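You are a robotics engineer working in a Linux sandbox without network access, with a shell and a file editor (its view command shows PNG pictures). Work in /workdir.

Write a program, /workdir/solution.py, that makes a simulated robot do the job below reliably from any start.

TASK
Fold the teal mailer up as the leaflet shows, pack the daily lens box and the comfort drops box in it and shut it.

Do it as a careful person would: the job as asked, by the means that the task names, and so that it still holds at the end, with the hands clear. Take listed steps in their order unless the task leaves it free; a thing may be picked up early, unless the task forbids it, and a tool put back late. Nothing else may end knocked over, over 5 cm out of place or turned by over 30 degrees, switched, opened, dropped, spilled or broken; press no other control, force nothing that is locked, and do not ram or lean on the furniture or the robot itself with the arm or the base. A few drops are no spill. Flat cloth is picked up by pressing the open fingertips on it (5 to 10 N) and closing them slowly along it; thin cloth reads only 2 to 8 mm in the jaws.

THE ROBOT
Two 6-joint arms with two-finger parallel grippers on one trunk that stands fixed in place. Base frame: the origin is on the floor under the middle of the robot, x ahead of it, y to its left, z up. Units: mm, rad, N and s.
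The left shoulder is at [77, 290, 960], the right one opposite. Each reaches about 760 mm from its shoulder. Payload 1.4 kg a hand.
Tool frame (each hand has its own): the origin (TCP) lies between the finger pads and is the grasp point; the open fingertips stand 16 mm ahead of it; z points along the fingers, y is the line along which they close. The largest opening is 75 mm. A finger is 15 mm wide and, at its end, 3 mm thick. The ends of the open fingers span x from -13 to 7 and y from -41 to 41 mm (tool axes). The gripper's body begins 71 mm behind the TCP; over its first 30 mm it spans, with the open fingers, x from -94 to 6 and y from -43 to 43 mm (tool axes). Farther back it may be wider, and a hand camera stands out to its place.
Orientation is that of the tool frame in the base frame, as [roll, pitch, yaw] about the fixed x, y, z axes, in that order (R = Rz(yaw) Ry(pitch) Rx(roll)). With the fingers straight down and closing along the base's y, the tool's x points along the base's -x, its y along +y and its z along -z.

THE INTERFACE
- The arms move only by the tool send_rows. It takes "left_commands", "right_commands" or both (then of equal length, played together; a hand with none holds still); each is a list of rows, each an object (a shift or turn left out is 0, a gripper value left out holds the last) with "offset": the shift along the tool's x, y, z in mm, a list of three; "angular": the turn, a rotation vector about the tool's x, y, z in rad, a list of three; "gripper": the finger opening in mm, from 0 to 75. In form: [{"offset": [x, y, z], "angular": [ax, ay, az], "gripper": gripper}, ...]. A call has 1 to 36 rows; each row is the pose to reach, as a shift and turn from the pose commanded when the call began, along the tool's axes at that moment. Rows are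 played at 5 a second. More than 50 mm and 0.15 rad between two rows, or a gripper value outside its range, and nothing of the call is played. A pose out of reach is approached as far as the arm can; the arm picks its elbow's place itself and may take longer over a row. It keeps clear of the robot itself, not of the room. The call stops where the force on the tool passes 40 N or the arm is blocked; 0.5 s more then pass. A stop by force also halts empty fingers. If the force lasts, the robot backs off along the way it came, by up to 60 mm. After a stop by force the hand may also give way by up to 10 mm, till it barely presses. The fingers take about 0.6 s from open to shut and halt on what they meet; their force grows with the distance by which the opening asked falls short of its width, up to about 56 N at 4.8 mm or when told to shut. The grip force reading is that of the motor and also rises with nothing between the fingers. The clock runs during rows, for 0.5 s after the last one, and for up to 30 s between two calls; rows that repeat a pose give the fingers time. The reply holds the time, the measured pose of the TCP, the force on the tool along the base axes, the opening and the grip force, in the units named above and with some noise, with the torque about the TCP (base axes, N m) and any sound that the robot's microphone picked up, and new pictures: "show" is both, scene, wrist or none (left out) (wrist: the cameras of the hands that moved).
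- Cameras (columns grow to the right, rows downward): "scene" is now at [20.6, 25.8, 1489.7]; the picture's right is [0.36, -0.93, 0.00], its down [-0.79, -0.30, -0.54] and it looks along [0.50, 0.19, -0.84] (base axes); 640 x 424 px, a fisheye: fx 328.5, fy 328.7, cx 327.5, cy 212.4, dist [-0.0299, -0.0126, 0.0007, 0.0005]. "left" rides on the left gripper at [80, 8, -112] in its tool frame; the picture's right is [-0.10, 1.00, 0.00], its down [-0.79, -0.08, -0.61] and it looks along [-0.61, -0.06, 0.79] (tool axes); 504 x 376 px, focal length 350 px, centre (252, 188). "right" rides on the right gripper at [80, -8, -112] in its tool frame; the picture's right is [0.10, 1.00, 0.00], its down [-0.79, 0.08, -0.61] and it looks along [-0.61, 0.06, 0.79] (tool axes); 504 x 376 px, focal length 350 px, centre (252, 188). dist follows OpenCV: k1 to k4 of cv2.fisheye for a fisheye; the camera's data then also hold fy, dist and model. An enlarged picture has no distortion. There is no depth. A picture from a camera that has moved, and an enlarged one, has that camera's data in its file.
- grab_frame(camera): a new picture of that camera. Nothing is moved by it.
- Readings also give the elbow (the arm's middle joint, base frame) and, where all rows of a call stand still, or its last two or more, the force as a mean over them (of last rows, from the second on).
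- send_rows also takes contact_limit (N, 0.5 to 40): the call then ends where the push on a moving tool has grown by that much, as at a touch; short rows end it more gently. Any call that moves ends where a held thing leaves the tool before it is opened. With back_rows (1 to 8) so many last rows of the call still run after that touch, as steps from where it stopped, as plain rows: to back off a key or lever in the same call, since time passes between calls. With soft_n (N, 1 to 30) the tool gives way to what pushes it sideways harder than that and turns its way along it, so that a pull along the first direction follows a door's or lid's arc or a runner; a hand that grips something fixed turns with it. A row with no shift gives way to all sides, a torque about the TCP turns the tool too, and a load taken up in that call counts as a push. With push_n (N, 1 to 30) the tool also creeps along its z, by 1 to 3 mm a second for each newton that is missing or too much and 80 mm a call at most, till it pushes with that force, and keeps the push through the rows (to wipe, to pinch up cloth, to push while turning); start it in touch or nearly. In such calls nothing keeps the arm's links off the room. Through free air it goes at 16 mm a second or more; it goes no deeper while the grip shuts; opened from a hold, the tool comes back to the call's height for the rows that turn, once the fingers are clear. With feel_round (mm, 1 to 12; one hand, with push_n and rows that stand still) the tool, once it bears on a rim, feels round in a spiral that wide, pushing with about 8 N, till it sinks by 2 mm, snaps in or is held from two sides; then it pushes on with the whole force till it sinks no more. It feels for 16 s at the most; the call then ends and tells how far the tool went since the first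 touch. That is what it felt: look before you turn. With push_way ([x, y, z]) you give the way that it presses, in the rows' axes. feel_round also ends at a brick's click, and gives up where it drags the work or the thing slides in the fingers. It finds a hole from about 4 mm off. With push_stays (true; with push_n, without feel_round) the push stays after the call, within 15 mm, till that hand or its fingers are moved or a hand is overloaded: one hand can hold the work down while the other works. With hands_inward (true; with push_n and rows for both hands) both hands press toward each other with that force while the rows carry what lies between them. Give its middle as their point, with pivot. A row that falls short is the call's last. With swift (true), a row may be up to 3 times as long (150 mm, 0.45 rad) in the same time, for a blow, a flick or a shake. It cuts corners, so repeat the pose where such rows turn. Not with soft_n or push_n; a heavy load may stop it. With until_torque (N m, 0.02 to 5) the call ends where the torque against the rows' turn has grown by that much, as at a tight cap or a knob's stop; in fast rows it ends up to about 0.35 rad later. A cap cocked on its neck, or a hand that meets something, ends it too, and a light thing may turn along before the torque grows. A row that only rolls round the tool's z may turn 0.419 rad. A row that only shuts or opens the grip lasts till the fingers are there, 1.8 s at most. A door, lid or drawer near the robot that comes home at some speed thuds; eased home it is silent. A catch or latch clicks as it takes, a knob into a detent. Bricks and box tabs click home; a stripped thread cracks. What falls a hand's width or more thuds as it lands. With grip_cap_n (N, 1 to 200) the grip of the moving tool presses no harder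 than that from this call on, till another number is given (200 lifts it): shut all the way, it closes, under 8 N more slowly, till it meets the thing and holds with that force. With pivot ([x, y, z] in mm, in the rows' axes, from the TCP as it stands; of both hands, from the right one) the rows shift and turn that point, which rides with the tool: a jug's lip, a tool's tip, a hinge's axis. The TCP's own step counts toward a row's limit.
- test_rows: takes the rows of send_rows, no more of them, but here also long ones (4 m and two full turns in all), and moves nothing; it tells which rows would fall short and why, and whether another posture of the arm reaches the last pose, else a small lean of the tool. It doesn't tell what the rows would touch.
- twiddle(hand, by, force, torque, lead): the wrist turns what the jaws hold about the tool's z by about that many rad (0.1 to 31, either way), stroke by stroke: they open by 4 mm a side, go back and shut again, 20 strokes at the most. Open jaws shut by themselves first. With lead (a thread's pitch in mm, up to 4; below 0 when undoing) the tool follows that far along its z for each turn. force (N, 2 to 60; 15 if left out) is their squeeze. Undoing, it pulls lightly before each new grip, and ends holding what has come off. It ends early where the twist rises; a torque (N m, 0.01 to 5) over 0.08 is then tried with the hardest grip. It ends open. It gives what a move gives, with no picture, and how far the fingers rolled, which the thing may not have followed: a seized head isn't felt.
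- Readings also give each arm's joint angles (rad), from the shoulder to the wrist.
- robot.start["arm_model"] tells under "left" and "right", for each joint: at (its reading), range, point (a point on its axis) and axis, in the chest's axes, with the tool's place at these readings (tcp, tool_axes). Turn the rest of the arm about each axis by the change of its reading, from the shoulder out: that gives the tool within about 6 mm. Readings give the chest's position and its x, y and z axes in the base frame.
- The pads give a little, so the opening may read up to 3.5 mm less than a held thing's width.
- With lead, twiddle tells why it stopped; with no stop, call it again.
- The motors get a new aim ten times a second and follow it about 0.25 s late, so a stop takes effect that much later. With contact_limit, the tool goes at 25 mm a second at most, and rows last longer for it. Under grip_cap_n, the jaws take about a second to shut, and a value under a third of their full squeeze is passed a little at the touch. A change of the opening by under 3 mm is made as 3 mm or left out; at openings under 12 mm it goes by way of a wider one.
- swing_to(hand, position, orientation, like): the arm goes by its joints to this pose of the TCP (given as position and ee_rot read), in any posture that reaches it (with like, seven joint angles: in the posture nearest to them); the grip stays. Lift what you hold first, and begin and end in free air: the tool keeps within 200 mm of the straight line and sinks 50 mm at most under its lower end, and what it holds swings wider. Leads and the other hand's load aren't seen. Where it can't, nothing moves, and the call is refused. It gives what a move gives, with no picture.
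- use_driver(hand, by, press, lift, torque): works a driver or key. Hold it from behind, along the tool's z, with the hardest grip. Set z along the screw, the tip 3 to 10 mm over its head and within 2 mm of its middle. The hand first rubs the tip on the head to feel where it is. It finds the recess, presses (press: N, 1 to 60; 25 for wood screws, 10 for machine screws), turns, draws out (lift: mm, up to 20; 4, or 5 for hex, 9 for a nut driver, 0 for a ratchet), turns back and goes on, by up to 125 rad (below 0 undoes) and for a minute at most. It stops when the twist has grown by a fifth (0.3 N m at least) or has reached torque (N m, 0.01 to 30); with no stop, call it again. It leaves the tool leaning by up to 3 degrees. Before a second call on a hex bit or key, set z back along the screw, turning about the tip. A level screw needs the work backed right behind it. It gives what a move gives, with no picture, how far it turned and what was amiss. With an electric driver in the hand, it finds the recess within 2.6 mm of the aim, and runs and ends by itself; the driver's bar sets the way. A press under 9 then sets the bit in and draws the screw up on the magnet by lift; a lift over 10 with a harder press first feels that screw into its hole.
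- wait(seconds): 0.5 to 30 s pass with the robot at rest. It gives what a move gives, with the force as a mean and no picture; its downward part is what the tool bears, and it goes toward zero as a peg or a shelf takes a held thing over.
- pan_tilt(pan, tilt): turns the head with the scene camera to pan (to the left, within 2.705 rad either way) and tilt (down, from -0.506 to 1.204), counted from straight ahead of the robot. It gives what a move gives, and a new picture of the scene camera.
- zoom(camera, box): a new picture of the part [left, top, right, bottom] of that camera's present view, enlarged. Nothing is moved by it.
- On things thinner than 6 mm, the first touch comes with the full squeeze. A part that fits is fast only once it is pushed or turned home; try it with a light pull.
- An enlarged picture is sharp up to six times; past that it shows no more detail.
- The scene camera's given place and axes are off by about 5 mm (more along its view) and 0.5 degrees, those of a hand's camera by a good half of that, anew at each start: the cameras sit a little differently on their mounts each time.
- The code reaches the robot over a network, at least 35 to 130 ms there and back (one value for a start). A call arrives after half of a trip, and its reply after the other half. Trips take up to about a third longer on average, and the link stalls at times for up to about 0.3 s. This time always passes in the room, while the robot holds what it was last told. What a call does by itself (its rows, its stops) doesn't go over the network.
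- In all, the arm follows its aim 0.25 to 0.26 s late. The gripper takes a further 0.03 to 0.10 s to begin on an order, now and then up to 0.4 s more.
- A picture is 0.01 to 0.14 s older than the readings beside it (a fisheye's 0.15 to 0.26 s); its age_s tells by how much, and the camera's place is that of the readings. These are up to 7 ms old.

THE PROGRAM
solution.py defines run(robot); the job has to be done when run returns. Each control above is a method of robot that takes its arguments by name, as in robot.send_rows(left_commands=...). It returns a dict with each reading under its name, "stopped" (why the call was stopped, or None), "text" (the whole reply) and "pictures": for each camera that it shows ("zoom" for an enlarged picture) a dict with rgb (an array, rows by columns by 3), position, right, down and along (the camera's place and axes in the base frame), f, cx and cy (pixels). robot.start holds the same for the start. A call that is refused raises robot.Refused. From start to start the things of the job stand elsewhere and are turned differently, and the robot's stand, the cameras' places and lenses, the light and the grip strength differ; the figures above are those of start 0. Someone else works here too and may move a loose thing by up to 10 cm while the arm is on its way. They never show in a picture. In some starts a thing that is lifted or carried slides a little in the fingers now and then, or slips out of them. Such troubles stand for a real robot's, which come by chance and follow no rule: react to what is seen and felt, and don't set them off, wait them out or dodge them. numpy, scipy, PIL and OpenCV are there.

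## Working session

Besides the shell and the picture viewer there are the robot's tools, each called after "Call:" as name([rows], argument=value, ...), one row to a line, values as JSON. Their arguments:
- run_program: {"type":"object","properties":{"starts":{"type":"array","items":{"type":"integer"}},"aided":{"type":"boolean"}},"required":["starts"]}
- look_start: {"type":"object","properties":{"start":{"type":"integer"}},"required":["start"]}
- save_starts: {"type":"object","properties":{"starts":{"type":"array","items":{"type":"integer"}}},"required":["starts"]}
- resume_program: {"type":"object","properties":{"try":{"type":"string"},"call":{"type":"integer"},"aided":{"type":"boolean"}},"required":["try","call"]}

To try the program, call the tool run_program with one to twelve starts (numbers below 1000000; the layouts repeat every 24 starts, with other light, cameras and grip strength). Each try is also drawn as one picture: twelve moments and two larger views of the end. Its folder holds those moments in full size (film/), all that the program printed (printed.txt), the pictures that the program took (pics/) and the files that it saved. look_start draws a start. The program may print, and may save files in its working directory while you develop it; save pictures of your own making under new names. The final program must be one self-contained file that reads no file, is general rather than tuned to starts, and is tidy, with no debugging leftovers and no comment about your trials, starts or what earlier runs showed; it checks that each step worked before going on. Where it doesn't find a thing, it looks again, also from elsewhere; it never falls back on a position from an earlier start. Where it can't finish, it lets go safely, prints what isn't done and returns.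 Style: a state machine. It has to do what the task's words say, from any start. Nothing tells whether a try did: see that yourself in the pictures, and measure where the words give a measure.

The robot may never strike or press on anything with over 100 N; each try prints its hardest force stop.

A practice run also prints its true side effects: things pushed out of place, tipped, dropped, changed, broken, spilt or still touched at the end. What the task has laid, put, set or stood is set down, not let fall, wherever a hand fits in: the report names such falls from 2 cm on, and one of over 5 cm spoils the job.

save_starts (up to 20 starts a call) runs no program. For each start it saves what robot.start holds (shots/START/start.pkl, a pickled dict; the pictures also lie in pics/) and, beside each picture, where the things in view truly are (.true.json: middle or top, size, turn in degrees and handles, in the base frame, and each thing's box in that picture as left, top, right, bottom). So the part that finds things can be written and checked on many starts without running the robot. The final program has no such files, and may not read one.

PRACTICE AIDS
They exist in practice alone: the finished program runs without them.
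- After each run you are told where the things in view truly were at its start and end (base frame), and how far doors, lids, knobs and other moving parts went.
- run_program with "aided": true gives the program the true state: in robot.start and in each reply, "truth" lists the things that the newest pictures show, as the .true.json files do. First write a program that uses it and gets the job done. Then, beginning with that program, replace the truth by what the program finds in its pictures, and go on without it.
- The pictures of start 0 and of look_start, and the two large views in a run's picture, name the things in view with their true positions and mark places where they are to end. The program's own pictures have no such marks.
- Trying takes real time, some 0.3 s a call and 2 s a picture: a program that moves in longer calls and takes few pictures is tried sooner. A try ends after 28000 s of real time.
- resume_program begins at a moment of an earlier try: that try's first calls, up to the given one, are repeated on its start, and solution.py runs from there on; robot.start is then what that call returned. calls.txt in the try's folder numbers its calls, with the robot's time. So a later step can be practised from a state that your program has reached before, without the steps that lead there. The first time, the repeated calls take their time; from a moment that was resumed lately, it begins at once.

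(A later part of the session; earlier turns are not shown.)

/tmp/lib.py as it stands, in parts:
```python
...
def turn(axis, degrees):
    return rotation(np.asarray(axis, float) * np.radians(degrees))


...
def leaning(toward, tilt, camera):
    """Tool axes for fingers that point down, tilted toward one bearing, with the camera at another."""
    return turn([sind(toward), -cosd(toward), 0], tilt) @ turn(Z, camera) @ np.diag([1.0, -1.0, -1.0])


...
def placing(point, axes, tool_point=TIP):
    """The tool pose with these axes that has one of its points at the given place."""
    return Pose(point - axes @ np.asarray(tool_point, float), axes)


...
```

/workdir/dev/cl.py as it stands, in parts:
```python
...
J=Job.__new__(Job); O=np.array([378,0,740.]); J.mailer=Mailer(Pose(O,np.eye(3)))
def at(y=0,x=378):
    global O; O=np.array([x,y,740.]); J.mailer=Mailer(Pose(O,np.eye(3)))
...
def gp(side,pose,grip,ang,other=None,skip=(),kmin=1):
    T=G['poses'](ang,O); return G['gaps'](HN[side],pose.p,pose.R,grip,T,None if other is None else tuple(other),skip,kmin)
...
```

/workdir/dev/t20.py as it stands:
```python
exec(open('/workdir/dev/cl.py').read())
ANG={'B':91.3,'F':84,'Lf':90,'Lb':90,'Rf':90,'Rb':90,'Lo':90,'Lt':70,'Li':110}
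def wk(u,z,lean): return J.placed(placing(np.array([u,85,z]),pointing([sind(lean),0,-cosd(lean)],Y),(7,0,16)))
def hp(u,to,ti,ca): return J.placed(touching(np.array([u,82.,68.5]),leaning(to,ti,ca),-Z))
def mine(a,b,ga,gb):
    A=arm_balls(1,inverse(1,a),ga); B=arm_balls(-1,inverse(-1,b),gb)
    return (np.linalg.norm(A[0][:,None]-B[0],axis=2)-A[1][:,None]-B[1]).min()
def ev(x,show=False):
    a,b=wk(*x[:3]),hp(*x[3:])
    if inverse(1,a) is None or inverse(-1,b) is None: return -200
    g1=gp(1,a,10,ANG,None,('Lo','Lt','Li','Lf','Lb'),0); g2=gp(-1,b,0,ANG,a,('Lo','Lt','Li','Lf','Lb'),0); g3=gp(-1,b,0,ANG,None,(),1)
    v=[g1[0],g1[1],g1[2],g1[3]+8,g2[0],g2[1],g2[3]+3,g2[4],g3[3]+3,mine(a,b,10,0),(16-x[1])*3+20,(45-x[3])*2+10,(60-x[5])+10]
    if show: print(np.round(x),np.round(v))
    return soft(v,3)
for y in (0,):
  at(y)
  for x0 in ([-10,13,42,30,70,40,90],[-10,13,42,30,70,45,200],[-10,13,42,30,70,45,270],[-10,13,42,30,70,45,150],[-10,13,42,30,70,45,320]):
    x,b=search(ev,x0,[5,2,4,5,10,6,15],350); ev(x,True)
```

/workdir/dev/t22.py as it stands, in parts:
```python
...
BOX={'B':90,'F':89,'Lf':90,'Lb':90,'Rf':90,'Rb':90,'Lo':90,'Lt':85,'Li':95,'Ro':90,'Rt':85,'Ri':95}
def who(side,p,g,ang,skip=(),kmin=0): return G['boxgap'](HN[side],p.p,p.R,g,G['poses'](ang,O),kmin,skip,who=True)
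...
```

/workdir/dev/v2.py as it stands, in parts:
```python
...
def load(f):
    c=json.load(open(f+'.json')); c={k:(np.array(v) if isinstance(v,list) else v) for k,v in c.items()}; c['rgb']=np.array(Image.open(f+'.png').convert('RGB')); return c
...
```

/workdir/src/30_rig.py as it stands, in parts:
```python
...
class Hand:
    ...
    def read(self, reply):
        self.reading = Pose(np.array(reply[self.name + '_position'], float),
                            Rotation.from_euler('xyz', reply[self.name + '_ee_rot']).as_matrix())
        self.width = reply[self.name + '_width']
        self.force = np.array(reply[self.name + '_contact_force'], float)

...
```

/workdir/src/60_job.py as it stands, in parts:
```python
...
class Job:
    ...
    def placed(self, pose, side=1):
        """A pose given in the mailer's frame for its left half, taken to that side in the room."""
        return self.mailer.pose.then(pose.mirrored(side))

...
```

```bash
cd /workdir; cat dev/aid.py dev/mk.sh dev/cl.py dev/sh.py dev/at.py
```

```text
# ======== dev harness
import pickle, traceback, json
np.set_printoptions(precision=1, suppress=True, linewidth=200)
CAL0={-1:([-8.1,-13.0,6.0,-23.8,-14.4,30.2],[-3.5,2.2,2.3,-6.9,-3.1,0.4]),1:([14.7,-6.8,2.9,-30.1,40.4,42.7],[0.7,0.1,-0.7,-3.7,-3.6,-1.8])}
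def tname(n):
    n=n[12:]
    for w,s in (('left ',1),('right ',-1)):
        if n.startswith(w): return ({'outer wall':'outer','inner wall':'inner','wall top':'top','lid wing':'wing'}.get(n[len(w):],n[len(w):]),s)
    return {'front wall':'front','back wall':'back','tuck flap':'tuck'}.get(n,n)
def short(k): return k if isinstance(k,str) else 'LR'[k[1]<0]+''.join(w[0] for w in k[0].split())
def things(t): return (t.get('things',[]) if isinstance(t,dict) else t) or []
def pix(c,P):
    d=np.asarray(P,float)-c['position']; x,y,z=d@c['right'],d@c['down'],d@c['along']
    if c.get('model')=='fisheye':
        r=np.hypot(x,y)+1e-9; t=np.arctan2(r,z); k=c['dist']; td=t*(1+k[0]*t**2+k[1]*t**4+k[2]*t**6+k[3]*t**8)
        return np.array([c['cx']+c['f']*td*x/r,c['cy']+c['fy']*td*y/r])
    return np.array([c['cx']+c['f']*x/z,c['cy']+c['f']*y/z])
def tpose(truth):
    t=[t for t in truth if t['name']=='teal mailer']
    if not t: return None,None
    t=t[0]; return Pose(np.array([*t['centre'][:2],740.]),turn(Z,(t['yaw']+180)%180-90)),t
DIGITS=0; QUIET=[]
def tline(truth):
    p,t=tpose(truth); s='' if t is None else 'M(%d,%d,%d) y%d t%d '%(*t['centre'],(t['yaw']+180)%180-90,t['tilt'])
    return s+' '.join(sorted('%s=%.*f'%(short(tname(t['name'])),DIGITS,t['now']) for t in truth if 'now' in t and abs(t['now'])>1.5 and not any(w in t['name'] for w in QUIET)))
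class Dev(Job):
    def __init__(s,robot):
        Job.__init__(s,robot); s.shots=[]; s.robot=robot; s.scene=None; s.log=[]
    def setup(s,anchor=True):
        for side,(q,m) in CAL0.items():
            h=s.rig.hands[side]; h.offsets=np.array(q)/1000; h.mount=np.array(m); h.forget()
            if anchor: s.rig.anchor(h)
        s.edge=Pose(np.array([290.,0,740]),np.eye(3))
        s.scene=s.rig.take(s.robot.pan_tilt(pan=-0.1,tilt=1.15))['pictures']['scene']
    def zoom(s,half=None):
        half=half or getattr(s,'half',95)
        c=np.array([420,0,790.]) if s.mailer is None else s.mailer.pose.at(20,0,50); x,y=pix(s.scene,c)
        r=s.robot.zoom(camera='scene',box=[x-half*4/3,y-half,x+half*4/3,y+half]); return r['pictures']['zoom'],things(r.get('truth'))
    def keep(s,tag,pic,truth):
        s.shots.append((tag,pic['rgb'])); s.log.append(dict(tag=tag,pic=pic,truth=truth,hands={k:(h.pose(),h.width) for k,h in s.rig.hands.items()},
        state={k:(tuple(h.command),(tuple(h.aim.pose),h.aim.grip,h.aim.push),h.trim,h.slack,h.grip,h.offsets,h.mount) for k,h in s.rig.hands.items()},
        mailer=None if s.mailer is None else (tuple(s.mailer.pose),dict(s.mailer.angles)),clock=s.rig.reply.get('clock'),scene={k:v for k,v in s.scene.items() if k!='rgb'}))
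    def restore(s,run,tag,i=-1):
        x=[x for x in pickle.load(open('/workdir/runs/%s/log.pkl'%run,'rb')) if x['tag']==tag][i]; s.edge=Pose(np.array([290.,0,740]),np.eye(3)); s.scene=x['scene']
        for k,(c,a,*r) in x['state'].items():
            h=s.rig.hands[k]; h.command=Pose(*c); h.aim=Way(Pose(*a[0]),*a[1:]); h.trim,h.slack,h.grip,h.offsets,h.mount=r
            if type(s.robot).__name__=='Mock': s.robot.put(h.name,h.command); h.read(s.robot.rep())
        s.mailer=Mailer(Pose(*x['mailer'][0]),x['mailer'][1])
    def note(s,tag,cam=None):
        if cam is None: pic,t=s.zoom()
        else: r=s.robot.grab_frame(camera=cam); pic,t=r['pictures'][cam],things(r.get('truth'))
        s.keep(tag,pic,t); out=[]
        for h in (s.left,s.right):
            if np.linalg.norm(h.aim.pose.p-PARKED.mirrored(h.side).p)>5: out.append('%s e%s F%s w%.0f'%(h.name[0],np.round(h.pose().at(TIP)-h.aim.pose.at(TIP)).astype(int),np.round(h.force).astype(int),h.width)+('' if not h.aim.push.any() else ' P%s'%np.round(h.aim.push).astype(int)))
        print(tag+':',tline(t),'|',' '.join(out)); return t
    def update(s,t):
        p,m=tpose(t)
        if s.mailer is None: s.mailer=Mailer(p)
        s.mailer=Mailer(p or s.mailer.pose,{**s.mailer.angles,**{tname(x['name']):x['now'] for x in t if 'now' in x and x['name'].startswith('teal')}})
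    def look(s):
        t=s.note('look'); s.update(t)
        if tpose(t)[0] is None: s.update(s.note('look','left'))
    def sheet(s,cols=4,w=400):
        from PIL import Image
        sh=[x for x in s.shots if x[0]!='look' or x is s.shots[-1]][-16:]; hh=w*3//4; im=np.zeros((-(-len(sh)//cols)*hh,cols*w,3),np.uint8)
        for i,(tag,x) in enumerate(sh):
            x=(255*(cv2.resize(x,(w,hh),interpolation=cv2.INTER_AREA)/255.)**0.75).astype(np.uint8); cv2.putText(x,tag,(5,20),0,0.6,(255,255,0),2)
            im[i//cols*hh:i//cols*hh+hh,i%cols*w:i%cols*w+w]=x
        Image.fromarray(im).save('sheet.png')
_take=Rig.take
def take(s,reply):
    t=[l[:150] for l in reply.get('text','').split('\n') if l.strip() and not l.startswith(('left_','right_','clock','chest','head pan','stopped','left joints','right joints')) and 'times; it has' not in l]
    if t: print('SOUND',t)
    if reply.get('stopped'): print('STOP',reply['stopped'][:70])
    return _take(s,reply)
Rig.take=take
def run(robot):
    d=Dev(robot)
    try: work(d)
    except Exception as e:
        print('ERR',[(f.name,f.lineno) for f in traceback.extract_tb(e.__traceback__)][1:],repr(e)[:500])
        if type(robot).__name__=='Mock': raise
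        d.note('err')
    finally:
        if d.shots: d.sheet(); pickle.dump([dict(x,hands={k:(tuple(v[0]),v[1]) for k,v in x['hands'].items()}) for x in d.log],open('log.pkl','wb'))
#!/bin/bash
# usage: mk.sh  (work() on stdin)
cd /workdir; cat > dev/work.py; cat src/[0-8]*.py dev/aid.py dev/work.py > solution.py; python3 -m py_compile solution.py
python3 dev/mock.py 2>&1 | tail -${1:-7}
# clearance of src poses: exec this, then rep(side,pose,grip,angles,other)
import glob,numpy as np
G={}; exec(open('/workdir/dev/geo.py').read(),G)
exec(''.join(open(f).read() for f in sorted(glob.glob('/workdir/src/[0-8]*.py'))))
np.set_printoptions(precision=0,suppress=True,linewidth=200)
J=Job.__new__(Job); O=np.array([378,0,740.]); J.mailer=Mailer(Pose(O,np.eye(3)))
def at(y=0,x=378):
    global O; O=np.array([x,y,740.]); J.mailer=Mailer(Pose(O,np.eye(3)))
HN={1:'left',-1:'right'}
def gp(side,pose,grip,ang,other=None,skip=(),kmin=1):
    T=G['poses'](ang,O); return G['gaps'](HN[side],pose.p,pose.R,grip,T,None if other is None else tuple(other),skip,kmin)
def rep(tag,side,pose,grip,ang,other=None,skip=(),kmin=1):
    T=G['poses'](ang,O); print(tag,np.round(gp(side,pose,grip,ang,other,skip,kmin)),G['boxgap'](HN[side],pose.p,pose.R,grip,T,kmin,skip,who=True))
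search,soft=G['search'],G['soft']
import sys,pickle,numpy as np,cv2
from PIL import Image
L=pickle.load(open(f'/workdir/runs/{sys.argv[1]}/log.pkl','rb')); sel=[]
for a in sys.argv[2:]:
    t,_,k=a.partition(':'); sel.append([x for x in L if x['tag']==t][int(k or -1)])
w=int(1500/min(len(sel),3)); hh=w*3//4; cols=min(len(sel),3); im=np.zeros((-(-len(sel)//cols)*hh,cols*w,3),np.uint8)
for i,s in enumerate(sel):
    x=(255*(cv2.resize(s['pic']['rgb'],(w,hh),interpolation=cv2.INTER_AREA)/255.)**0.7).astype(np.uint8); cv2.putText(x,s['tag'],(5,20),0,0.6,(255,255,0),2)
    im[i//cols*hh:i//cols*hh+hh,i%cols*w:i%cols*w+w]=x
Image.fromarray(im).save('/workdir/pics/s.png')
# call number of a note: python3 dev/at.py RUN tag [i]
import sys,pickle
L=pickle.load(open(f'/workdir/runs/{sys.argv[1]}/log.pkl','rb')); x=[x for x in L if x['tag']==sys.argv[2]][int((sys.argv+[-1])[3])]
C=[l.split() for l in open(f'/workdir/runs/{sys.argv[1]}/calls.txt') if l[0].isdigit()]
print(x['clock'],[c[0]+':'+c[3]+'@'+c[1] for c in C if -0.3<float(c[1])-x['clock']<0.5])
```

```bash
cd /workdir; cat dev/geo.py dev/mock.py dev/t22.py; ls shots/0 shots/0/pics
```

```text
# offline clearance tool
for _f in ('lib0','kin'): exec(open(f'/workdir/dev/{_f}.py').read())
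rad=np.radians; TIP=np.array([1.5,0,16.])
X,Y,Z=np.eye(3)
def arc(cu,cv,r,a0,a1,n=4): return [(cu+r*np.cos(a),cv+r*np.sin(a)) for a in np.radians(np.linspace(a0,a1,n))]
def rect(u0,u1,v0,v1): return [(u0,v0),(u1,v0),(u1,v1),(u0,v1)]
PAN={'base':(None,None,None,rect(-54,54,-88,88)),'F':('base',(-54,0),(0,1),rect(-116,-54,-85,85)),'B':('base',(54,0),(0,-1),rect(54,117.5,-85,85)),
     'lid':('B',(117.5,0),(0,-1),rect(117.5,219.5,-77,77)),'T':('lid',(219.5,0),(0,-1),[(219.5,-72)]+arc(255,-52,20,-90,0)+arc(255,52,20,0,90)+[(219.5,72)])}
for S,s in (('L',1),('R',-1)):
    m=lambda P:[(u,s*v) for u,v in P]; ear=[(56.5,85),(114.5,85),(113,110),(98,134),(60,134),(56.5,130)]
    PAN[S+'f']=('F',(0,s*85),(s,0),m([(-u,v) for u,v in ear])); PAN[S+'b']=('B',(0,s*85),(s,0),m(ear))
    PAN[S+'o']=('base',(0,s*88),(s,0),m(rect(-54.5,54.5,88,151.4))); PAN[S+'t']=(S+'o',(0,s*151.4),(s,0),m(rect(-51,51,151.4,158.4)))
    PAN[S+'i']=(S+'t',(0,s*158.4),(s,0),m([(-51,158.4),(51,158.4),(47.5,217.5),(37,220.5),(-37,220.5),(-47.5,217.5)]))
    PAN[S+'w']=('lid',(0,s*76.5),(s,0),m([(118,77),(120,88),(123,97),(129,106),(140,116),(161,130),(194,130),(212,77)]))
def poses(ang,o=np.zeros(3),M=np.eye(3)):
    T={}
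    for k,(par,p,ax,poly) in PAN.items():
        if par is None: T[k]=(np.asarray(o,float),M); continue
        t,R=T[par]; r=rv(np.array([*ax,0.])*rad(ang.get(k,0))); p=np.array([*p,1.5]); T[k]=(t+R@(p-r@p),R@r)
    return T
def hand_pts(h,w):
    P=[];K=[]
    for back in (0,3,6,10,15,20,28,36,43,50,57,64,71,78):
        x0=np.interp(back,[0,10,50,71],[-4,-13,-50,-94]); th=np.interp(back,[0,28,75],[2.5,6.5,21])
        for x in np.linspace(x0,7,2+int((7-x0)/12)):
            for s in (1,-1):
                for y in (0,th): P.append([x,s*(w/2+y),16-back]); K.append(0 if back<=36 else 1)
    for z in (-71,-86,-101):
        for x in np.linspace(-94,6,9):
            for y in np.linspace(-43,43,8):
                if z==-71 or x in (-94,6) or abs(y)==43: P.append([x,y,z]); K.append(2)
    for z in (-115,-130,-145,-160):
        for a in np.linspace(0,2*np.pi,12,endpoint=False): P.append([-44+30*np.cos(a),30*np.sin(a),z]); K.append(3)
    cy=8 if h=='left' else -8
    for x in np.linspace(-10,75,8): P.append([x,cy,-117]); K.append(4)
    for d in np.ndindex(2,2,2): P.append(np.array([87,cy,-120])+(np.array(d)-0.5)*26); K.append(4)
    return np.array(P,float),np.array(K)
def pdist(P,T,k):
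    t,R=T[k]; L=(P-t)@R; poly=np.array(PAN[k][3],float); a=poly; d=np.roll(poly,-1,0)-a; w=L[:,None,:2]-a
    s=np.clip((w*d).sum(-1)/(d*d).sum(-1),0,1); e=np.linalg.norm(w-s[...,None]*d,axis=-1).min(1); c=d[:,0]*w[...,1]-d[:,1]*w[...,0]
    e[(c>=0).all(1)|(c<=0).all(1)]=0
    return np.hypot(e,L[:,2]-1.5)-1.5
CAPS=np.array([(0,0,0,10,-5,0,-55,8),(0,-5,0,5,-70,0,-58,8),(0,-5,28,-85,-80,28,-85,17),(0,-5,-28,-85,-80,-28,-85,17),(0,-44,0,-100,-44,0,-160,36),(0,-20,-4,-122,85,-8,-120,8),(0,86,-8,-120,88,-8,-120,17),
      (1,0,0,0,-55,0,0,43),(1,-30,0,-20,0,0,-74,39),(1,0,-15,-74,0,15,-74,41),(2,0,0,0,0,0,-200,43)],float)
def caps(h,p,R):
    if h=='left': p,R=MIR@p,MIR@R@MIR
    q=ik('right',p,R); pts,R=chain('right',q); S,E,J,W,P=pts; n=np.array([-np.sin(q[0]),np.cos(q[0]),0]); d=unit(W-J); f=unit(J-E)
    F=[(P,R),(W,np.column_stack([np.cross(n,d),n,d])),(J,np.column_stack([np.cross(n,f),n,f]))]
    t=np.linspace(0,1,8)[:,None]; out=np.array([F[int(c[0])][0]+(c[1:4]*(1-t)+c[4:7]*t)@F[int(c[0])][1].T for c in CAPS])
    return out@MIR if h=='left' else out
RADS=np.repeat(CAPS[:,7],8)
def armgap(a,b):
    A,B=caps('left',*a).reshape(-1,3),caps('right',*b).reshape(-1,3)
    return (np.linalg.norm(A[:,None]-B,axis=-1)-RADS[:,None]-RADS).min()
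def bodygap(h,p,R):
    A=caps(h,p,R).reshape(-1,3); d=np.maximum(np.abs(A-[40,0,880])-[112,405,13],0)
    return (np.linalg.norm(d,axis=1)-RADS).min()
def tablegap(h,p,R,w,edge=290,kmin=1):
    P,K=hand_pts(h,w); P=p+P[K>=kmin]@R.T; A=caps(h,p,R).reshape(-1,3)[56:]
    f=lambda P:np.where((P[:,0]>edge)&(P[:,2]<740),P[:,2]-740,np.hypot(np.maximum(edge-P[:,0],0),np.maximum(P[:,2]-740,0)))
    return min(f(P).min(),(f(A)-RADS[56:]+7).min())
def boxgap(h,p,R,w,T,kmin=1,skip=(),kmax=9,who=False):
    if ik(h,p,R) is None: return ('reach',-99) if who else -99
    P,K=hand_pts(h,w); P=p+P[(K>=kmin)&(K<=kmax)]@R.T; A=caps(h,p,R).reshape(-1,3)[56:]
    d={k:min(pdist(P,T,k).min(),(pdist(A,T,k)-RADS[56:]+7).min()) for k in PAN if k not in skip}; k=min(d,key=d.get)
    return (k,int(round(d[k]))) if who else d[k]
def ori(az,tilt,roll):
    """tool z leans by tilt toward azimuth az; roll 0 = camera on the upper side (toward az), +90 = camera to the left of az"""
    return rv(Z*rad(az))@rv(-Y*rad(tilt))@rv(Z*rad(roll))@np.diag([1.,-1,-1])
def draw(scenes,fn='/workdir/pics/g.png',c=(400,0,800),sc=0.7,W=400):
    from PIL import Image
    rows=[]
    for T,hands in scenes:
        ims=[]
        for ex,ey in ((-Y,-X),(-Y,-Z),(X,-Z)):
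            im=np.full((W*3//4,W,3),255,np.uint8); f=lambda P:np.round(np.stack([(P-c)@ex,(P-c)@ey],-1)*sc+[W/2,W*3/8]).astype(np.int32)
            cv2.polylines(im,[f(np.array([[290,-500,740],[290,500,740],[900,500,740],[900,-500,740.]]))],True,(150,150,150))
            cv2.polylines(im,[f(np.array([[-70,-405,893],[152,-405,893],[152,405,893],[-70,405,893.]]))],True,(0,0,0))
            for k in PAN: cv2.polylines(im,[f(T[k][0]+np.array([[*x,1.5] for x in PAN[k][3]])@T[k][1].T)],True,(0,140,140))
            for h,p,R,w in hands:
                col=(220,0,0) if h=='left' else (0,0,220); P,K=hand_pts(h,w); Q=f(p+P@R.T)
                for sel in ((K<2)&(P[:,1]>=0),(K<2)&(P[:,1]<=0),K==2,K==3,(K==4)&(P[:,0]<76),(K==4)&(P[:,0]>72)): cv2.polylines(im,[cv2.convexHull(Q[sel])],True,col)
                for A,r in zip(caps(h,p,R)[7:],CAPS[7:,7]):
                    a=np.linspace(0,6.28,16); cv2.polylines(im,[cv2.convexHull(np.vstack([q+np.round((r-7)*sc*np.stack([np.cos(a),np.sin(a)],1)) for q in f(A[[0,-1]])]).astype(np.int32))],True,tuple(int(0.4*x+150) for x in col))
            im[:,-1]=0; im[-1]=0; ims.append(im)
        rows.append(np.hstack(ims))
    Image.fromarray(np.vstack(rows)).save(fn)
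def lean(az,tilt,cam):
    a=rad(az); return rv(np.array([np.sin(a),-np.cos(a),0])*rad(tilt))@rv(Z*rad(cam))@np.diag([1.,-1,-1])
def mir(h,R): return R if h=='left' else MIR@R@MIR
def corner(R,n,w=0,finger=None):
    """fingertip corner farthest along n"""
    ys=(-w/2-2.5,w/2+2.5) if finger is None else (finger*w/2,finger*(w/2+2.5))
    C=np.array([[x,y,16.] for x in (-4,7) for y in ys]); return C[np.argmax(C@R.T@n)]
def search(f,x0,sc,n=300,seed=0):
    g=np.random.default_rng(seed); x=np.array(x0,float); b=f(x); sc=np.array(sc,float)
    for i in range(n):
        y=x+sc*g.normal(size=len(x))*(1.5*(1-i/n)+0.1)*(g.random(len(x))<0.6); v=f(y)
        if v>b: x,b=y,v
    return x,b
def soft(v,k=4.):
    v=np.array(v,float); m=v.min(); return m-k*np.log(np.exp(-(v-m)/k).sum())
def gaps(h,p,R,w,T,other=None,skip=(),kmin=1):
    m=margin(h,p,R)
    if m<-1: return [-200]*5
    return [m*80,bodygap(h,p,R)+5,tablegap(h,p,R,w),boxgap(h,p,R,w,T,kmin,skip),99 if other is None else (armgap((p,R),other) if h=='left' else armgap(other,(p,R)))]
# dry run: kinematic robot; truth echoes the program's own belief (or dev.MOCK state)
import sys,pickle,numpy as np,copy,os,io,contextlib,time,json,glob
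os.chdir('/tmp'); ns={}; exec(open('/workdir/solution.py').read(),ns)
from scipy.spatial.transform import Rotation as Rot
Pose=ns['Pose']
class Mock:
    Refused=RuntimeError; mock=1
    def __init__(s,n):
        s.start=pickle.load(open(f'/workdir/shots/{n}/start.pkl','rb')); s.st=copy.deepcopy(s.start); s.n=0; s.t=0
        s.st['pictures']['zoom']=s.st['pictures']['left']; s.st['text']=''; s.trace=[]
    def rep(s): s.n+=1; s.st['clock']=round(s.t,1); return dict(s.st)
    def put(s,h,P): s.st[h+'_position']=list(P.p); s.st[h+'_ee_rot']=list(Rot.from_matrix(P.R).as_euler('xyz'))
    def send_rows(s,left_commands=None,right_commands=None,**kw):
        for h,rows in (('left',left_commands),('right',right_commands)):
            if not rows: continue
            assert len(rows)<=36; P=Q=Pose(np.array(s.st[h+'_position']),Rot.from_euler('xyz',s.st[h+'_ee_rot']).as_matrix())
            for r in rows:
                N=Pose(P.at(r['offset']),P.R@ns['rotation'](r['angular'])); d,a=Q.gap(N); assert d<=50 and a<=0.15,(d,a); Q=N
                assert 0<=r['gripper']<=75; s.st[h+'_width']=r['gripper']
            s.put(h,Q)
        B={sd:ns['arm_balls'](sd,ns['inverse'](sd,Pose(np.array(s.st[h+'_position']),Rot.from_euler('xyz',s.st[h+'_ee_rot']).as_matrix())),s.st[h+'_width']) for h,sd in (('left',1),('right',-1))}
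        g=(np.linalg.norm(B[1][0][:,None]-B[-1][0],axis=2)-B[1][1][:,None]-B[-1][1]).min(); b=min((np.linalg.norm(np.maximum(abs(c-[40,0,880])-[112,405,13],0),axis=1)-r).min() for c,r in B.values())
        if min(g,b)<10:
            f=[x for x in __import__('traceback').extract_stack() if x.filename=='<string>'][2]; W[f.name,f.lineno]=np.minimum(W.get((f.name,f.lineno),99),[round(g),round(b)])
        s.t+=0.5+0.2*len(left_commands or right_commands); return s.rep()
    def swing_to(s,hand,position,orientation,like=None): s.st[hand+'_position']=position; s.st[hand+'_ee_rot']=orientation; return s.rep()
    def __getattr__(s,k): return lambda **kw: s.rep()
W={}; m=Mock(0); D=ns['Dev']
def look(s):
    if s.mailer is None:
        o,y,a=ns.get('MOCK',((461,-58),4,{})); s.mailer=ns['Mailer'](Pose(np.array([*o,740.]),ns['turn'](ns['Z'],y)),a)
        for h in s.rig.hands.values():
            if a: m.put(h.name,h.order(ns['Way'](ns['PARKED'].mirrored(h.side)))); s.rig.take(m.rep()); h.forget()
D.look=look; D.update=lambda s,t:None
t=time.time()
with contextlib.redirect_stdout(io.StringIO()): ns['run'](m)
print('mock ok',m.n,'calls',round(m.t),'s; cpu',round(time.time()-t,1))
if W: print('tight (arms, body):',W)
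exec(open('/workdir/dev/cl.py').read())
BOX={'B':90,'F':89,'Lf':90,'Lb':90,'Rf':90,'Rb':90,'Lo':90,'Lt':85,'Li':95,'Ro':90,'Rt':85,'Ri':95}
def who(side,p,g,ang,skip=(),kmin=0): return G['boxgap'](HN[side],p.p,p.R,g,G['poses'](ang,O),kmin,skip,who=True)
if __name__=='__main__':
  for y in (-60,0,60):
    at(y)
    for lean in (0,20,30,40):
      for u in (0,-8):
        out=[]
        for z in (8,30,85):
            p=J.placed(placing(np.array([u,0,z]),leaning(-90,lean,90),(1.5,0,16)))
            out.append((who(1,p,60,BOX,('base',)),int(gp(1,p,60,BOX)[0])))
        print(y,lean,u,out)
shots/0:
pics
start.pkl

shots/0/pics:
000_left.json
000_left.png
000_left.true.json
000_right.json
000_right.png
000_right.true.json
000_scene.json
000_scene.png
000_scene.true.json
```

```bash
cd /workdir; python3 dev/sh.py 047_start0 end; python3 - <<'E'
import pickle
L=pickle.load(open('/workdir/runs/047_start0/log.pkl','rb'))
x=[x for x in L if x['tag']=='end'][-1]
for t in x['truth']: print({k:v for k,v in t.items() if k not in('box',)})
E
ls runs/047_start0 runs/047_start0/pics | head -40
```

```text
{'name': 'teal mailer', 'centre': [381.0, -9.0, 741.0], 'size': [176.0, 108.0, 3.0], 'yaw': -88.0, 'tilt': 0, 'foot_top_z': [740.0, 743.0]}
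{'name': 'daily lens box', 'centre': [450.0, 282.0, 750.0], 'size': [108.0, 52.0, 20.0], 'yaw': 140.0, 'tilt': 0, 'foot_top_z': [740.0, 760.0]}
{'name': 'teal mailer inside', 'top': [385.0, -9.0, 743.0], 'size': [132.0, 81.0], 'yaw': -88.0}
{'name': 'teal mailer right lid wing', 'centre': [438.0, -107.0, 857.0], 'handles': [[439.0, -130.0, 868.0]], 'moves': 'turns', 'axis': [0.0, 0.0, -1.0], 'pivot': [438.0, -84.0, 855.0], 'now': 0.0, 'shut_open': [90.0, 0.0]}
{'name': 'teal mailer left lid wing', 'centre': [431.0, 93.0, 857.0], 'handles': [[430.0, 116.0, 868.0]], 'moves': 'turns', 'axis': [0.0, 0.0, 1.0], 'pivot': [432.0, 70.0, 855.0], 'now': 1.4, 'shut_open': [90.0, 0.0]}
{'name': 'teal mailer right wall top', 'centre': [384.0, -94.0, 805.0], 'moves': 'turns', 'axis': [-1.0, -0.04, 0.0], 'pivot': [384.0, -98.0, 805.0], 'now': 80.9, 'shut_open': [90.0, 0.0]}
{'name': 'teal mailer right front ear', 'centre': [354.0, -95.0, 771.0], 'handles': [[372.0, -95.0, 767.0]], 'moves': 'turns', 'axis': [0.01, 0.0, 1.0], 'pivot': [330.0, -96.0, 774.0], 'now': 89.5, 'shut_open': [90.0, 0.0]}
{'name': 'teal mailer right outer wall', 'centre': [384.0, -97.0, 773.0], 'moves': 'turns', 'axis': [-1.0, -0.04, 0.0], 'pivot': [384.0, -97.0, 741.0], 'now': 89.6, 'shut_open': [90.0, 0.0]}
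{'name': 'teal mailer left wall top', 'centre': [378.0, 76.0, 805.0], 'moves': 'turns', 'axis': [1.0, 0.04, 0.0], 'pivot': [378.0, 80.0, 805.0], 'now': 81.2, 'shut_open': [90.0, 0.0]}
{'name': 'teal mailer right inner wall', 'centre': [384.0, -90.0, 775.0], 'handles': [[384.0, -90.0, 751.0]], 'moves': 'turns', 'axis': [-1.0, -0.04, 0.0], 'pivot': [384.0, -91.0, 806.0], 'now': 98.4, 'shut_open': [90.0, 0.0]}
{'name': 'teal mailer right back ear', 'centre': [414.0, -93.0, 772.0], 'handles': [[396.0, -94.0, 768.0]], 'moves': 'turns', 'axis': [0.0, 0.0, -1.0], 'pivot': [438.0, -92.0, 774.0], 'now': 89.5, 'shut_open': [90.0, 0.0]}
{'name': 'teal mailer left front ear', 'centre': [348.0, 75.0, 771.0], 'handles': [[366.0, 76.0, 767.0]], 'moves': 'turns', 'axis': [-0.01, 0.0, -1.0], 'pivot': [324.0, 74.0, 774.0], 'now': 89.5, 'shut_open': [90.0, 0.0]}
{'name': 'teal mailer left outer wall', 'centre': [378.0, 80.0, 773.0], 'moves': 'turns', 'axis': [1.0, 0.04, 0.0], 'pivot': [378.0, 79.0, 741.0], 'now': 89.6, 'shut_open': [90.0, 0.0]}
{'name': 'teal mailer left inner wall', 'centre': [378.0, 72.0, 775.0], 'handles': [[378.0, 72.0, 751.0]], 'moves': 'turns', 'axis': [1.0, 0.04, 0.0], 'pivot': [378.0, 73.0, 806.0], 'now': 98.1, 'shut_open': [90.0, 0.0]}
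{'name': 'mailing box', 'centre': [617.0, -518.0, 770.0], 'size': [200.0, 140.0, 60.0], 'yaw': 155.0, 'tilt': 0, 'foot_top_z': [740.0, 800.0]}
{'name': 'orange t-shirt', 'centre': [652.0, 387.0, 768.0], 'corners': [[561.0, 465.0, 753.0], [636.0, 276.0, 751.0], [768.0, 339.0, 747.0], [657.0, 487.0, 778.0]], 'top_z': 813.0, 'own_corners': [[589.0, 405.0, 742.0], [618.0, 318.0, 742.0], [648.0, 291.0, 741.0], [608.0, 469.0, 741.0]], 'lies_open': 0.2, 'neck': [752.0, 366.0, 742.0]}
runs/047_start0:
calls.txt
film
film.png
log.pkl
pics
printed.txt
sheet.png
solution.py

runs/047_start0/pics:
540_zoom.json
540_zoom.png
554_zoom.json
554_zoom.png
575_zoom.json
575_zoom.png
579_zoom.json
579_zoom.png
592_zoom.json
592_zoom.png
611_zoom.json
611_zoom.png
622_zoom.json
622_zoom.png
625_zoom.json
625_zoom.png
632_zoom.json
632_zoom.png
643_zoom.json
643_zoom.png
663_zoom.json
663_zoom.png
664_zoom.json
664_zoom.png
```

View /workdir/pics/s.png

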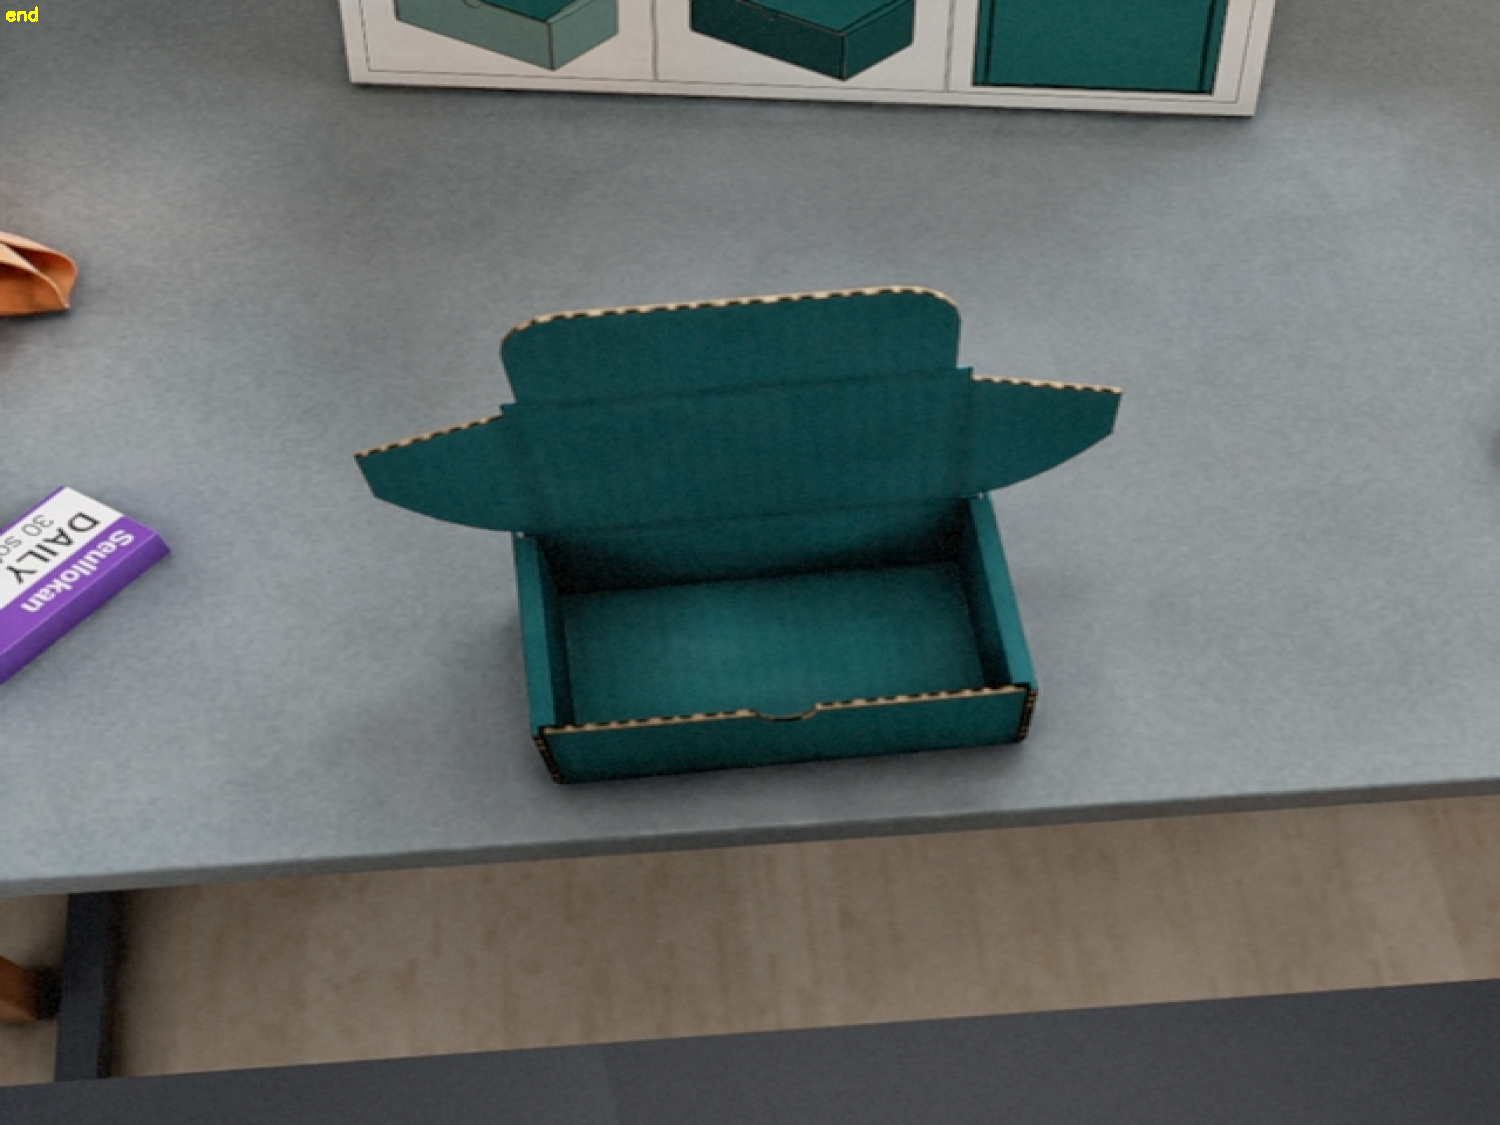

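View /workdir/start0/pics/000_scene.png

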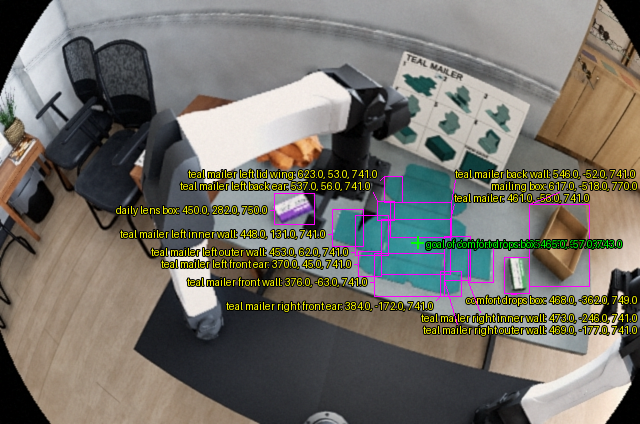

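```bash
cd /workdir; cat > dev/t23.py <<'E'
exec(open('/workdir/dev/t22.py').read().split("if __name__")[0])
for y in (-60,0,60):
    at(y)
    for lid in (0,-20):
      A=dict(BOX,lid=lid)
      for side_lean,fwd,u,yaw in ((0,0,0,0),(0,8,2,0),(0,12,5,0),(0,15,8,0),(-10,12,5,0),(-15,8,2,0),(-20,0,0,0),(15,12,5,0)):
        out=[]
        for z in (8,30,55,85):
            R=turn(-Y,fwd)@turn(Z,yaw)@leaning(-90,side_lean,90)
            p=J.placed(placing(np.array([u,0,z]),R,(1.5,0,16)))
            out.append(who(1,p,60,A,('base',)))
        print(y,lid,(side_lean,fwd,u,yaw),out,int(gp(1,p,60,A)[0]))
E
python3 dev/t23.py
```

```text
-60 0 (0, 0, 0, 0) [('T', -11), ('T', -10), ('T', -1), ('lid', 2)] 8
-60 0 (0, 8, 2, 0) [('F', 0), ('F', 9), ('lid', 11), ('T', 11)] 29
-60 0 (0, 12, 5, 0) [('F', -1), ('F', 8), ('lid', 14), ('lid', 14)] 36
-60 0 (0, 15, 8, 0) [('Ri', -1), ('F', 8), ('B', 13), ('lid', 13)] 41
-60 0 (-10, 12, 5, 0) [('F', -1), ('Ro', 3), ('Rw', 10), ('Rw', 10)] -15
-60 0 (-15, 8, 2, 0) [('reach', -99), ('reach', -99), ('reach', -99), ('reach', -99)] -200
-60 0 (-20, 0, 0, 0) [('reach', -99), ('reach', -99), ('reach', -99), ('reach', -99)] -200
-60 0 (15, 12, 5, 0) [('F', -1), ('F', 7), ('lid', 13), ('lid', 13)] 69
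-60 -20 (0, 0, 0, 0) [('Rt', 5), ('lid', 13), ('B', 18), ('lid', 26)] 8
-60 -20 (0, 8, 2, 0) [('F', 0), ('F', 9), ('B', 18), ('lid', 26)] 29
-60 -20 (0, 12, 5, 0) [('F', -1), ('F', 8), ('B', 16), ('lid', 24)] 36
-60 -20 (0, 15, 8, 0) [('Ri', -1), ('F', 8), ('B', 13), ('lid', 22)] 41
-60 -20 (-10, 12, 5, 0) [('F', -1), ('Ro', 3), ('B', 16), ('lid', 23)] -15
-60 -20 (-15, 8, 2, 0) [('reach', -99), ('reach', -99), ('reach', -99), ('reach', -99)] -200
-60 -20 (-20, 0, 0, 0) [('reach', -99), ('reach', -99), ('reach', -99), ('reach', -99)] -200
-60 -20 (15, 12, 5, 0) [('F', -1), ('F', 7), ('B', 15), ('lid', 23)] 69
0 0 (0, 0, 0, 0) [('T', -16), ('T', -14), ('T', -4), ('lid', 2)] 31
0 0 (0, 8, 2, 0) [('F', 0), ('T', 8), ('lid', 11), ('T', 11)] 45
0 0 (0, 12, 5, 0) [('F', -1), ('F', 8), ('lid', 14), ('lid', 14)] 52
0 0 (0, 15, 8, 0) [('Ri', -1), ('F', 8), ('B', 13), ('lid', 13)] 57
0 0 (-10, 12, 5, 0) [('F', -1), ('Ro', 3), ('Rw', 10), ('Rw', 10)] 32
0 0 (-15, 8, 2, 0) [('F', -1), ('Rt', 0), ('Rw', 7), ('Rw', 7)] 14
0 0 (-20, 0, 0, 0) [('Rw', -9), ('reach', -99), ('reach', -99), ('reach', -99)] -200
0 0 (15, 12, 5, 0) [('F', -1), ('F', 7), ('lid', 13), ('lid', 13)] 77
0 -20 (0, 0, 0, 0) [('Rt', 5), ('lid', 13), ('B', 18), ('lid', 26)] 31
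0 -20 (0, 8, 2, 0) [('F', 0), ('F', 9), ('B', 18), ('lid', 26)] 45
0 -20 (0, 12, 5, 0) [('F', -1), ('F', 8), ('B', 16), ('lid', 24)] 52
0 -20 (0, 15, 8, 0) [('Ri', -1), ('F', 8), ('B', 13), ('lid', 22)] 57
0 -20 (-10, 12, 5, 0) [('F', -1), ('Ro', 3), ('B', 16), ('lid', 23)] 32
0 -20 (-15, 8, 2, 0) [('F', -1), ('Rt', 0), ('F', 17), ('lid', 25)] 14
0 -20 (-20, 0, 0, 0) [('Rb', -1), ('reach', -99), ('reach', -99), ('reach', -99)] -200
0 -20 (15, 12, 5, 0) [('F', -1), ('F', 7), ('B', 15), ('lid', 23)] 77
60 0 (0, 0, 0, 0) [('T', -21), ('T', -19), ('T', -8), ('lid', 2)] 42
60 0 (0, 8, 2, 0) [('F', 0), ('T', 3), ('lid', 11), ('T', 11)] 56
60 0 (0, 12, 5, 0) [('F', -1), ('F', 8), ('lid', 14), ('lid', 14)] 62
60 0 (0, 15, 8, 0) [('Ri', -1), ('F', 8), ('B', 13), ('lid', 13)] 67
60 0 (-10, 12, 5, 0) [('F', -1), ('Ro', 3), ('Rw', 10), ('Rw', 10)] 47
60 0 (-15, 8, 2, 0) [('F', -1), ('Rt', 0), ('Rw', 7), ('Rw', 7)] 33
60 0 (-20, 0, 0, 0) [('Rw', -13), ('Ri', -1), ('Rw', 2), ('Rw', 2)] 11
60 0 (15, 12, 5, 0) [('F', -1), ('F', 7), ('lid', 13), ('lid', 13)] 83
60 -20 (0, 0, 0, 0) [('Rt', 5), ('lid', 13), ('B', 18), ('lid', 26)] 42
60 -20 (0, 8, 2, 0) [('F', 0), ('F', 9), ('B', 18), ('lid', 26)] 56
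60 -20 (0, 12, 5, 0) [('F', -1), ('F', 8), ('B', 16), ('lid', 24)] 62
60 -20 (0, 15, 8, 0) [('Ri', -1), ('F', 8), ('B', 13), ('lid', 22)] 67
60 -20 (-10, 12, 5, 0) [('F', -1), ('Ro', 3), ('B', 16), ('lid', 23)] 47
60 -20 (-15, 8, 2, 0) [('F', -1), ('Rt', 0), ('F', 17), ('lid', 25)] 33
60 -20 (-20, 0, 0, 0) [('Rb', -1), ('Ri', -1), ('Rw', 11), ('Rw', 21)] 11
60 -20 (15, 12, 5, 0) [('F', -1), ('F', 7), ('B', 15), ('lid', 23)] 83
```

```bash
cd /workdir; cat dev/t21.py; echo ------; cat dev/t16.py | head -40; cat dev/kin.py | head -60
```

```text
exec(open('/workdir/dev/t20.py').read().split("def ev")[0])
import sys
SK=('Lo','Lt','Li','Lf','Lb')
def ev(x,a,show=False):
    b=hp(*x)
    if inverse(-1,b) is None: return -200
    g2=gp(-1,b,0,ANG,a,SK,0); g3=gp(-1,b,0,ANG,None,(),1)
    v=[g2[0],g2[1],g2[3]+8,g2[4],g3[3]+8,(45-x[0])*2+10,(62-x[2])+20]
    if show: print('   ',np.round(x),np.round(v),G['boxgap']('right',b.p,b.R,0,G['poses'](ANG,O),0,SK,who=True))
    return soft(v,3)
W=[(-8,12,35),(-14,13,38),(-5,13,45),(-22,30,42),(-25,38,50)]
for w in W[int(sys.argv[1])::2]:
    a=wk(*w); print(w,np.round(gp(1,a,10,ANG,None,SK,0)))
    for x0 in ([30,70,40,210],[30,60,55,260],[25,60,30,280],[30,75,50,170]):
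        x,b=search(lambda x:ev(x,a),x0,[5,10,6,15],250); ev(x,a,True)
------
exec(open('/workdir/dev/cl.py').read())
import sys
def astride(side,angle,lean,v,r=80):
    frame = Mailer(Pose(np.zeros(3), np.eye(3)), {'front': angle}).frames()['front']
    return J.placed(frame.then(placing(np.array([-r, v, CARD / 2]), pointing([cosd(lean), -sind(lean), 0], Z))), side)
H=astride(-1,85,33,38)
wall=sys.argv[1]; k={'back':'Lb','front':'Lf'}[wall]; end=1 if wall=='back' else -1
def pose(a,x):
    spot, inward = outer_face((wall + ' ear', 1), {(wall + ' ear', 1): max(a, 0), wall: 87}, 68 * end, 119)
    spot = spot + min(a, 0) * np.array([-0.75 * end, 0, 0]) - Y * np.interp(a, [-25, 0], [10, 0])
    return J.placed(touching(spot,leaning(*x),inward))
prev=None
for a in (150,115,80,40,0,-45):
    x0=np.array([np.interp(a,[0,40,80,115,150],r) for r in EAR_LEANS[wall]]) if prev is None else prev
    def f(x):
        P=pose(a,x); v=[]
        for B in (94,82):
            ang={'B':B,'F':85,'Lf':-25,'Lb':88,k:a+6 if a>-40 else -25}; v+=gp(1,P,0,ang,H)
        return soft(np.minimum(v,30),3)-(0 if prev is None else 0.06*np.linalg.norm(x-prev))
    x,b=search(f,x0,[12,6,12],260); prev=x
    rep((wall,a,np.round(x)),1,pose(a,x),0,{'B':94,'F':85,'Lf':-25,'Lb':88,k:a+6 if a>-40 else -25},H)
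if wall=='back':
  for lean,v,a in ((35,38,86),(30,38,86),(30,45,86),(30,38,83),(25,38,84)): rep(('hold',lean,v,a),-1,astride(-1,a,lean,v),3,{'B':95,'F':a,'Rf':88,'Rb':88},skip=('F',))
else:
  for fl,u in ((28,-10),(32,-12),(35,-12),(35,-5),(40,0)):
    for f in (120,180,240,270):
        over=max(f-90,0); t=min(.8*over,88); spot,_=outer_face(('inner',1),{('outer',1):90,('top',1):t,('inner',1):over-t},u,np.interp(f,[100,150,195,245],[196,180,180,203]))
        grip=max(91.5-spot[1],44*(f<200)*(f>130)); P=J.placed(placing(spot,pointing([np.tan(np.radians(fl)),0,-1],Y),(7,-grip/2,16)))
        rep(('roll',fl,u,f),1,P,grip,{'B':94,'F':86,'Lf':90,'Lb':90,'Rf':90,'Rb':90},H,skip=('Lf','Lb'),kmin=0)
MIR=np.diag([1.,-1.,1.])
QLO=np.array([-2.583,-1.535,0.035,-1.535,0.035,-2.059]); QHI=np.array([3.019,2.059,3.054,1.535,3.106,2.059])
WRIST=np.array([-44.,0,-166.3]); BASE=np.array([60.,-300,960]); UP=np.array([0,0,1.])
def chain(h,q):
    rad=np.array([np.cos(q[0]),np.sin(q[0]),0]); n=np.array([-rad[1],rad[0],0])
    way=lambda a: rad*np.sin(a)+UP*np.cos(a)
    S=BASE+20*rad; E=S+264*way(q[1]); J=E+252.24*way(q[1]+q[2]-0.2402)
    d=way(q[1]+q[2]+q[3]); W=J+74*d; e=np.cross(n,d)
    z=np.cos(q[4])*n+np.sin(q[4])*d; x=np.cos(q[5])*e+np.sin(q[5])*np.cross(z,e)
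    R=np.column_stack([x,np.cross(z,x),z]); pts=np.array([S,E,J,W,W-R@WRIST])
    return (pts@MIR,MIR@R@MIR) if h=='left' else (pts,R)
def fk(h,q):
    pts,R=chain(h,q); return pts[-1],R
def ik(h,p,R):
    p=np.asarray(p,float)
    if h=='left': p,R=MIR@p,MIR@R@MIR
    W=p+R@WRIST-BASE; az=np.arctan2(W[1],W[0])
    rad=np.array([np.cos(az),np.sin(az),0]); n=np.array([-rad[1],rad[0],0]); z=R[:,2]
    q5=np.arccos(np.clip(z@n,-1,1)); d=unit(z-(z@n)*n); e=np.cross(n,d)
    q6=np.arctan2(-R[:,1]@e,R[:,0]@e); a=np.arctan2(d@rad,d[2])%(2*np.pi)
    J=W-74*d-20*rad; r,hh=J@rad,J[2]; D=np.hypot(r,hh)
    c=(D*D-264**2-252.24**2)/(2*264*252.24)
    if abs(c)>1: return None
    b=np.arccos(c); q2=np.arctan2(r,hh)-np.arctan2(252.24*np.sin(b),264+252.24*c); q3=b+0.2402
    return np.array([az,q2,q3,(a-q2-q3+np.pi)%(2*np.pi)-np.pi,q5,q6])
def margin(h,p,R):
    q=ik(h,p,R)
    if q is None: return -9.
    lo=QLO.copy(); lo[2]=0.45
    return float(min((q-lo).min(),(QHI-q).min()))
def jpath(h,a,b,g=None,step=40,astep=0.12):
    qa,qb=ik(h,*a[:2]),ik(h,*b[:2])
    fine=[fk(h,qa+(qb-qa)*t) for t in np.linspace(0,1,21)]
    big=max(max(np.linalg.norm(u[0]-v[0])/step,np.linalg.norm(logR(u[1].T@v[1]))/astep) for u,v in zip(fine,fine[1:]))
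    n=max(1,int(np.ceil(big*20)))
    return [fk(h,qa+(qb-qa)*k/n)+(g,) for k in range(1,n+1)]
def jac(h,q,tip):
    """3x6 linear Jacobian (mm/rad) of a point given in tool axes, and the 3x6 angular one"""
    p,R=fk(h,q); x=p+R@tip; J=np.zeros((3,6)); A=np.zeros((3,6))
    for i in range(6):
        d=np.zeros(6); d[i]=1e-5; p1,R1=fk(h,q+d); J[:,i]=(p1+R1@tip-x)/1e-5; S=(R1@R.T)/1e-5; A[:,i]=S[2,1],S[0,2],S[1,0]
    return J,A
```

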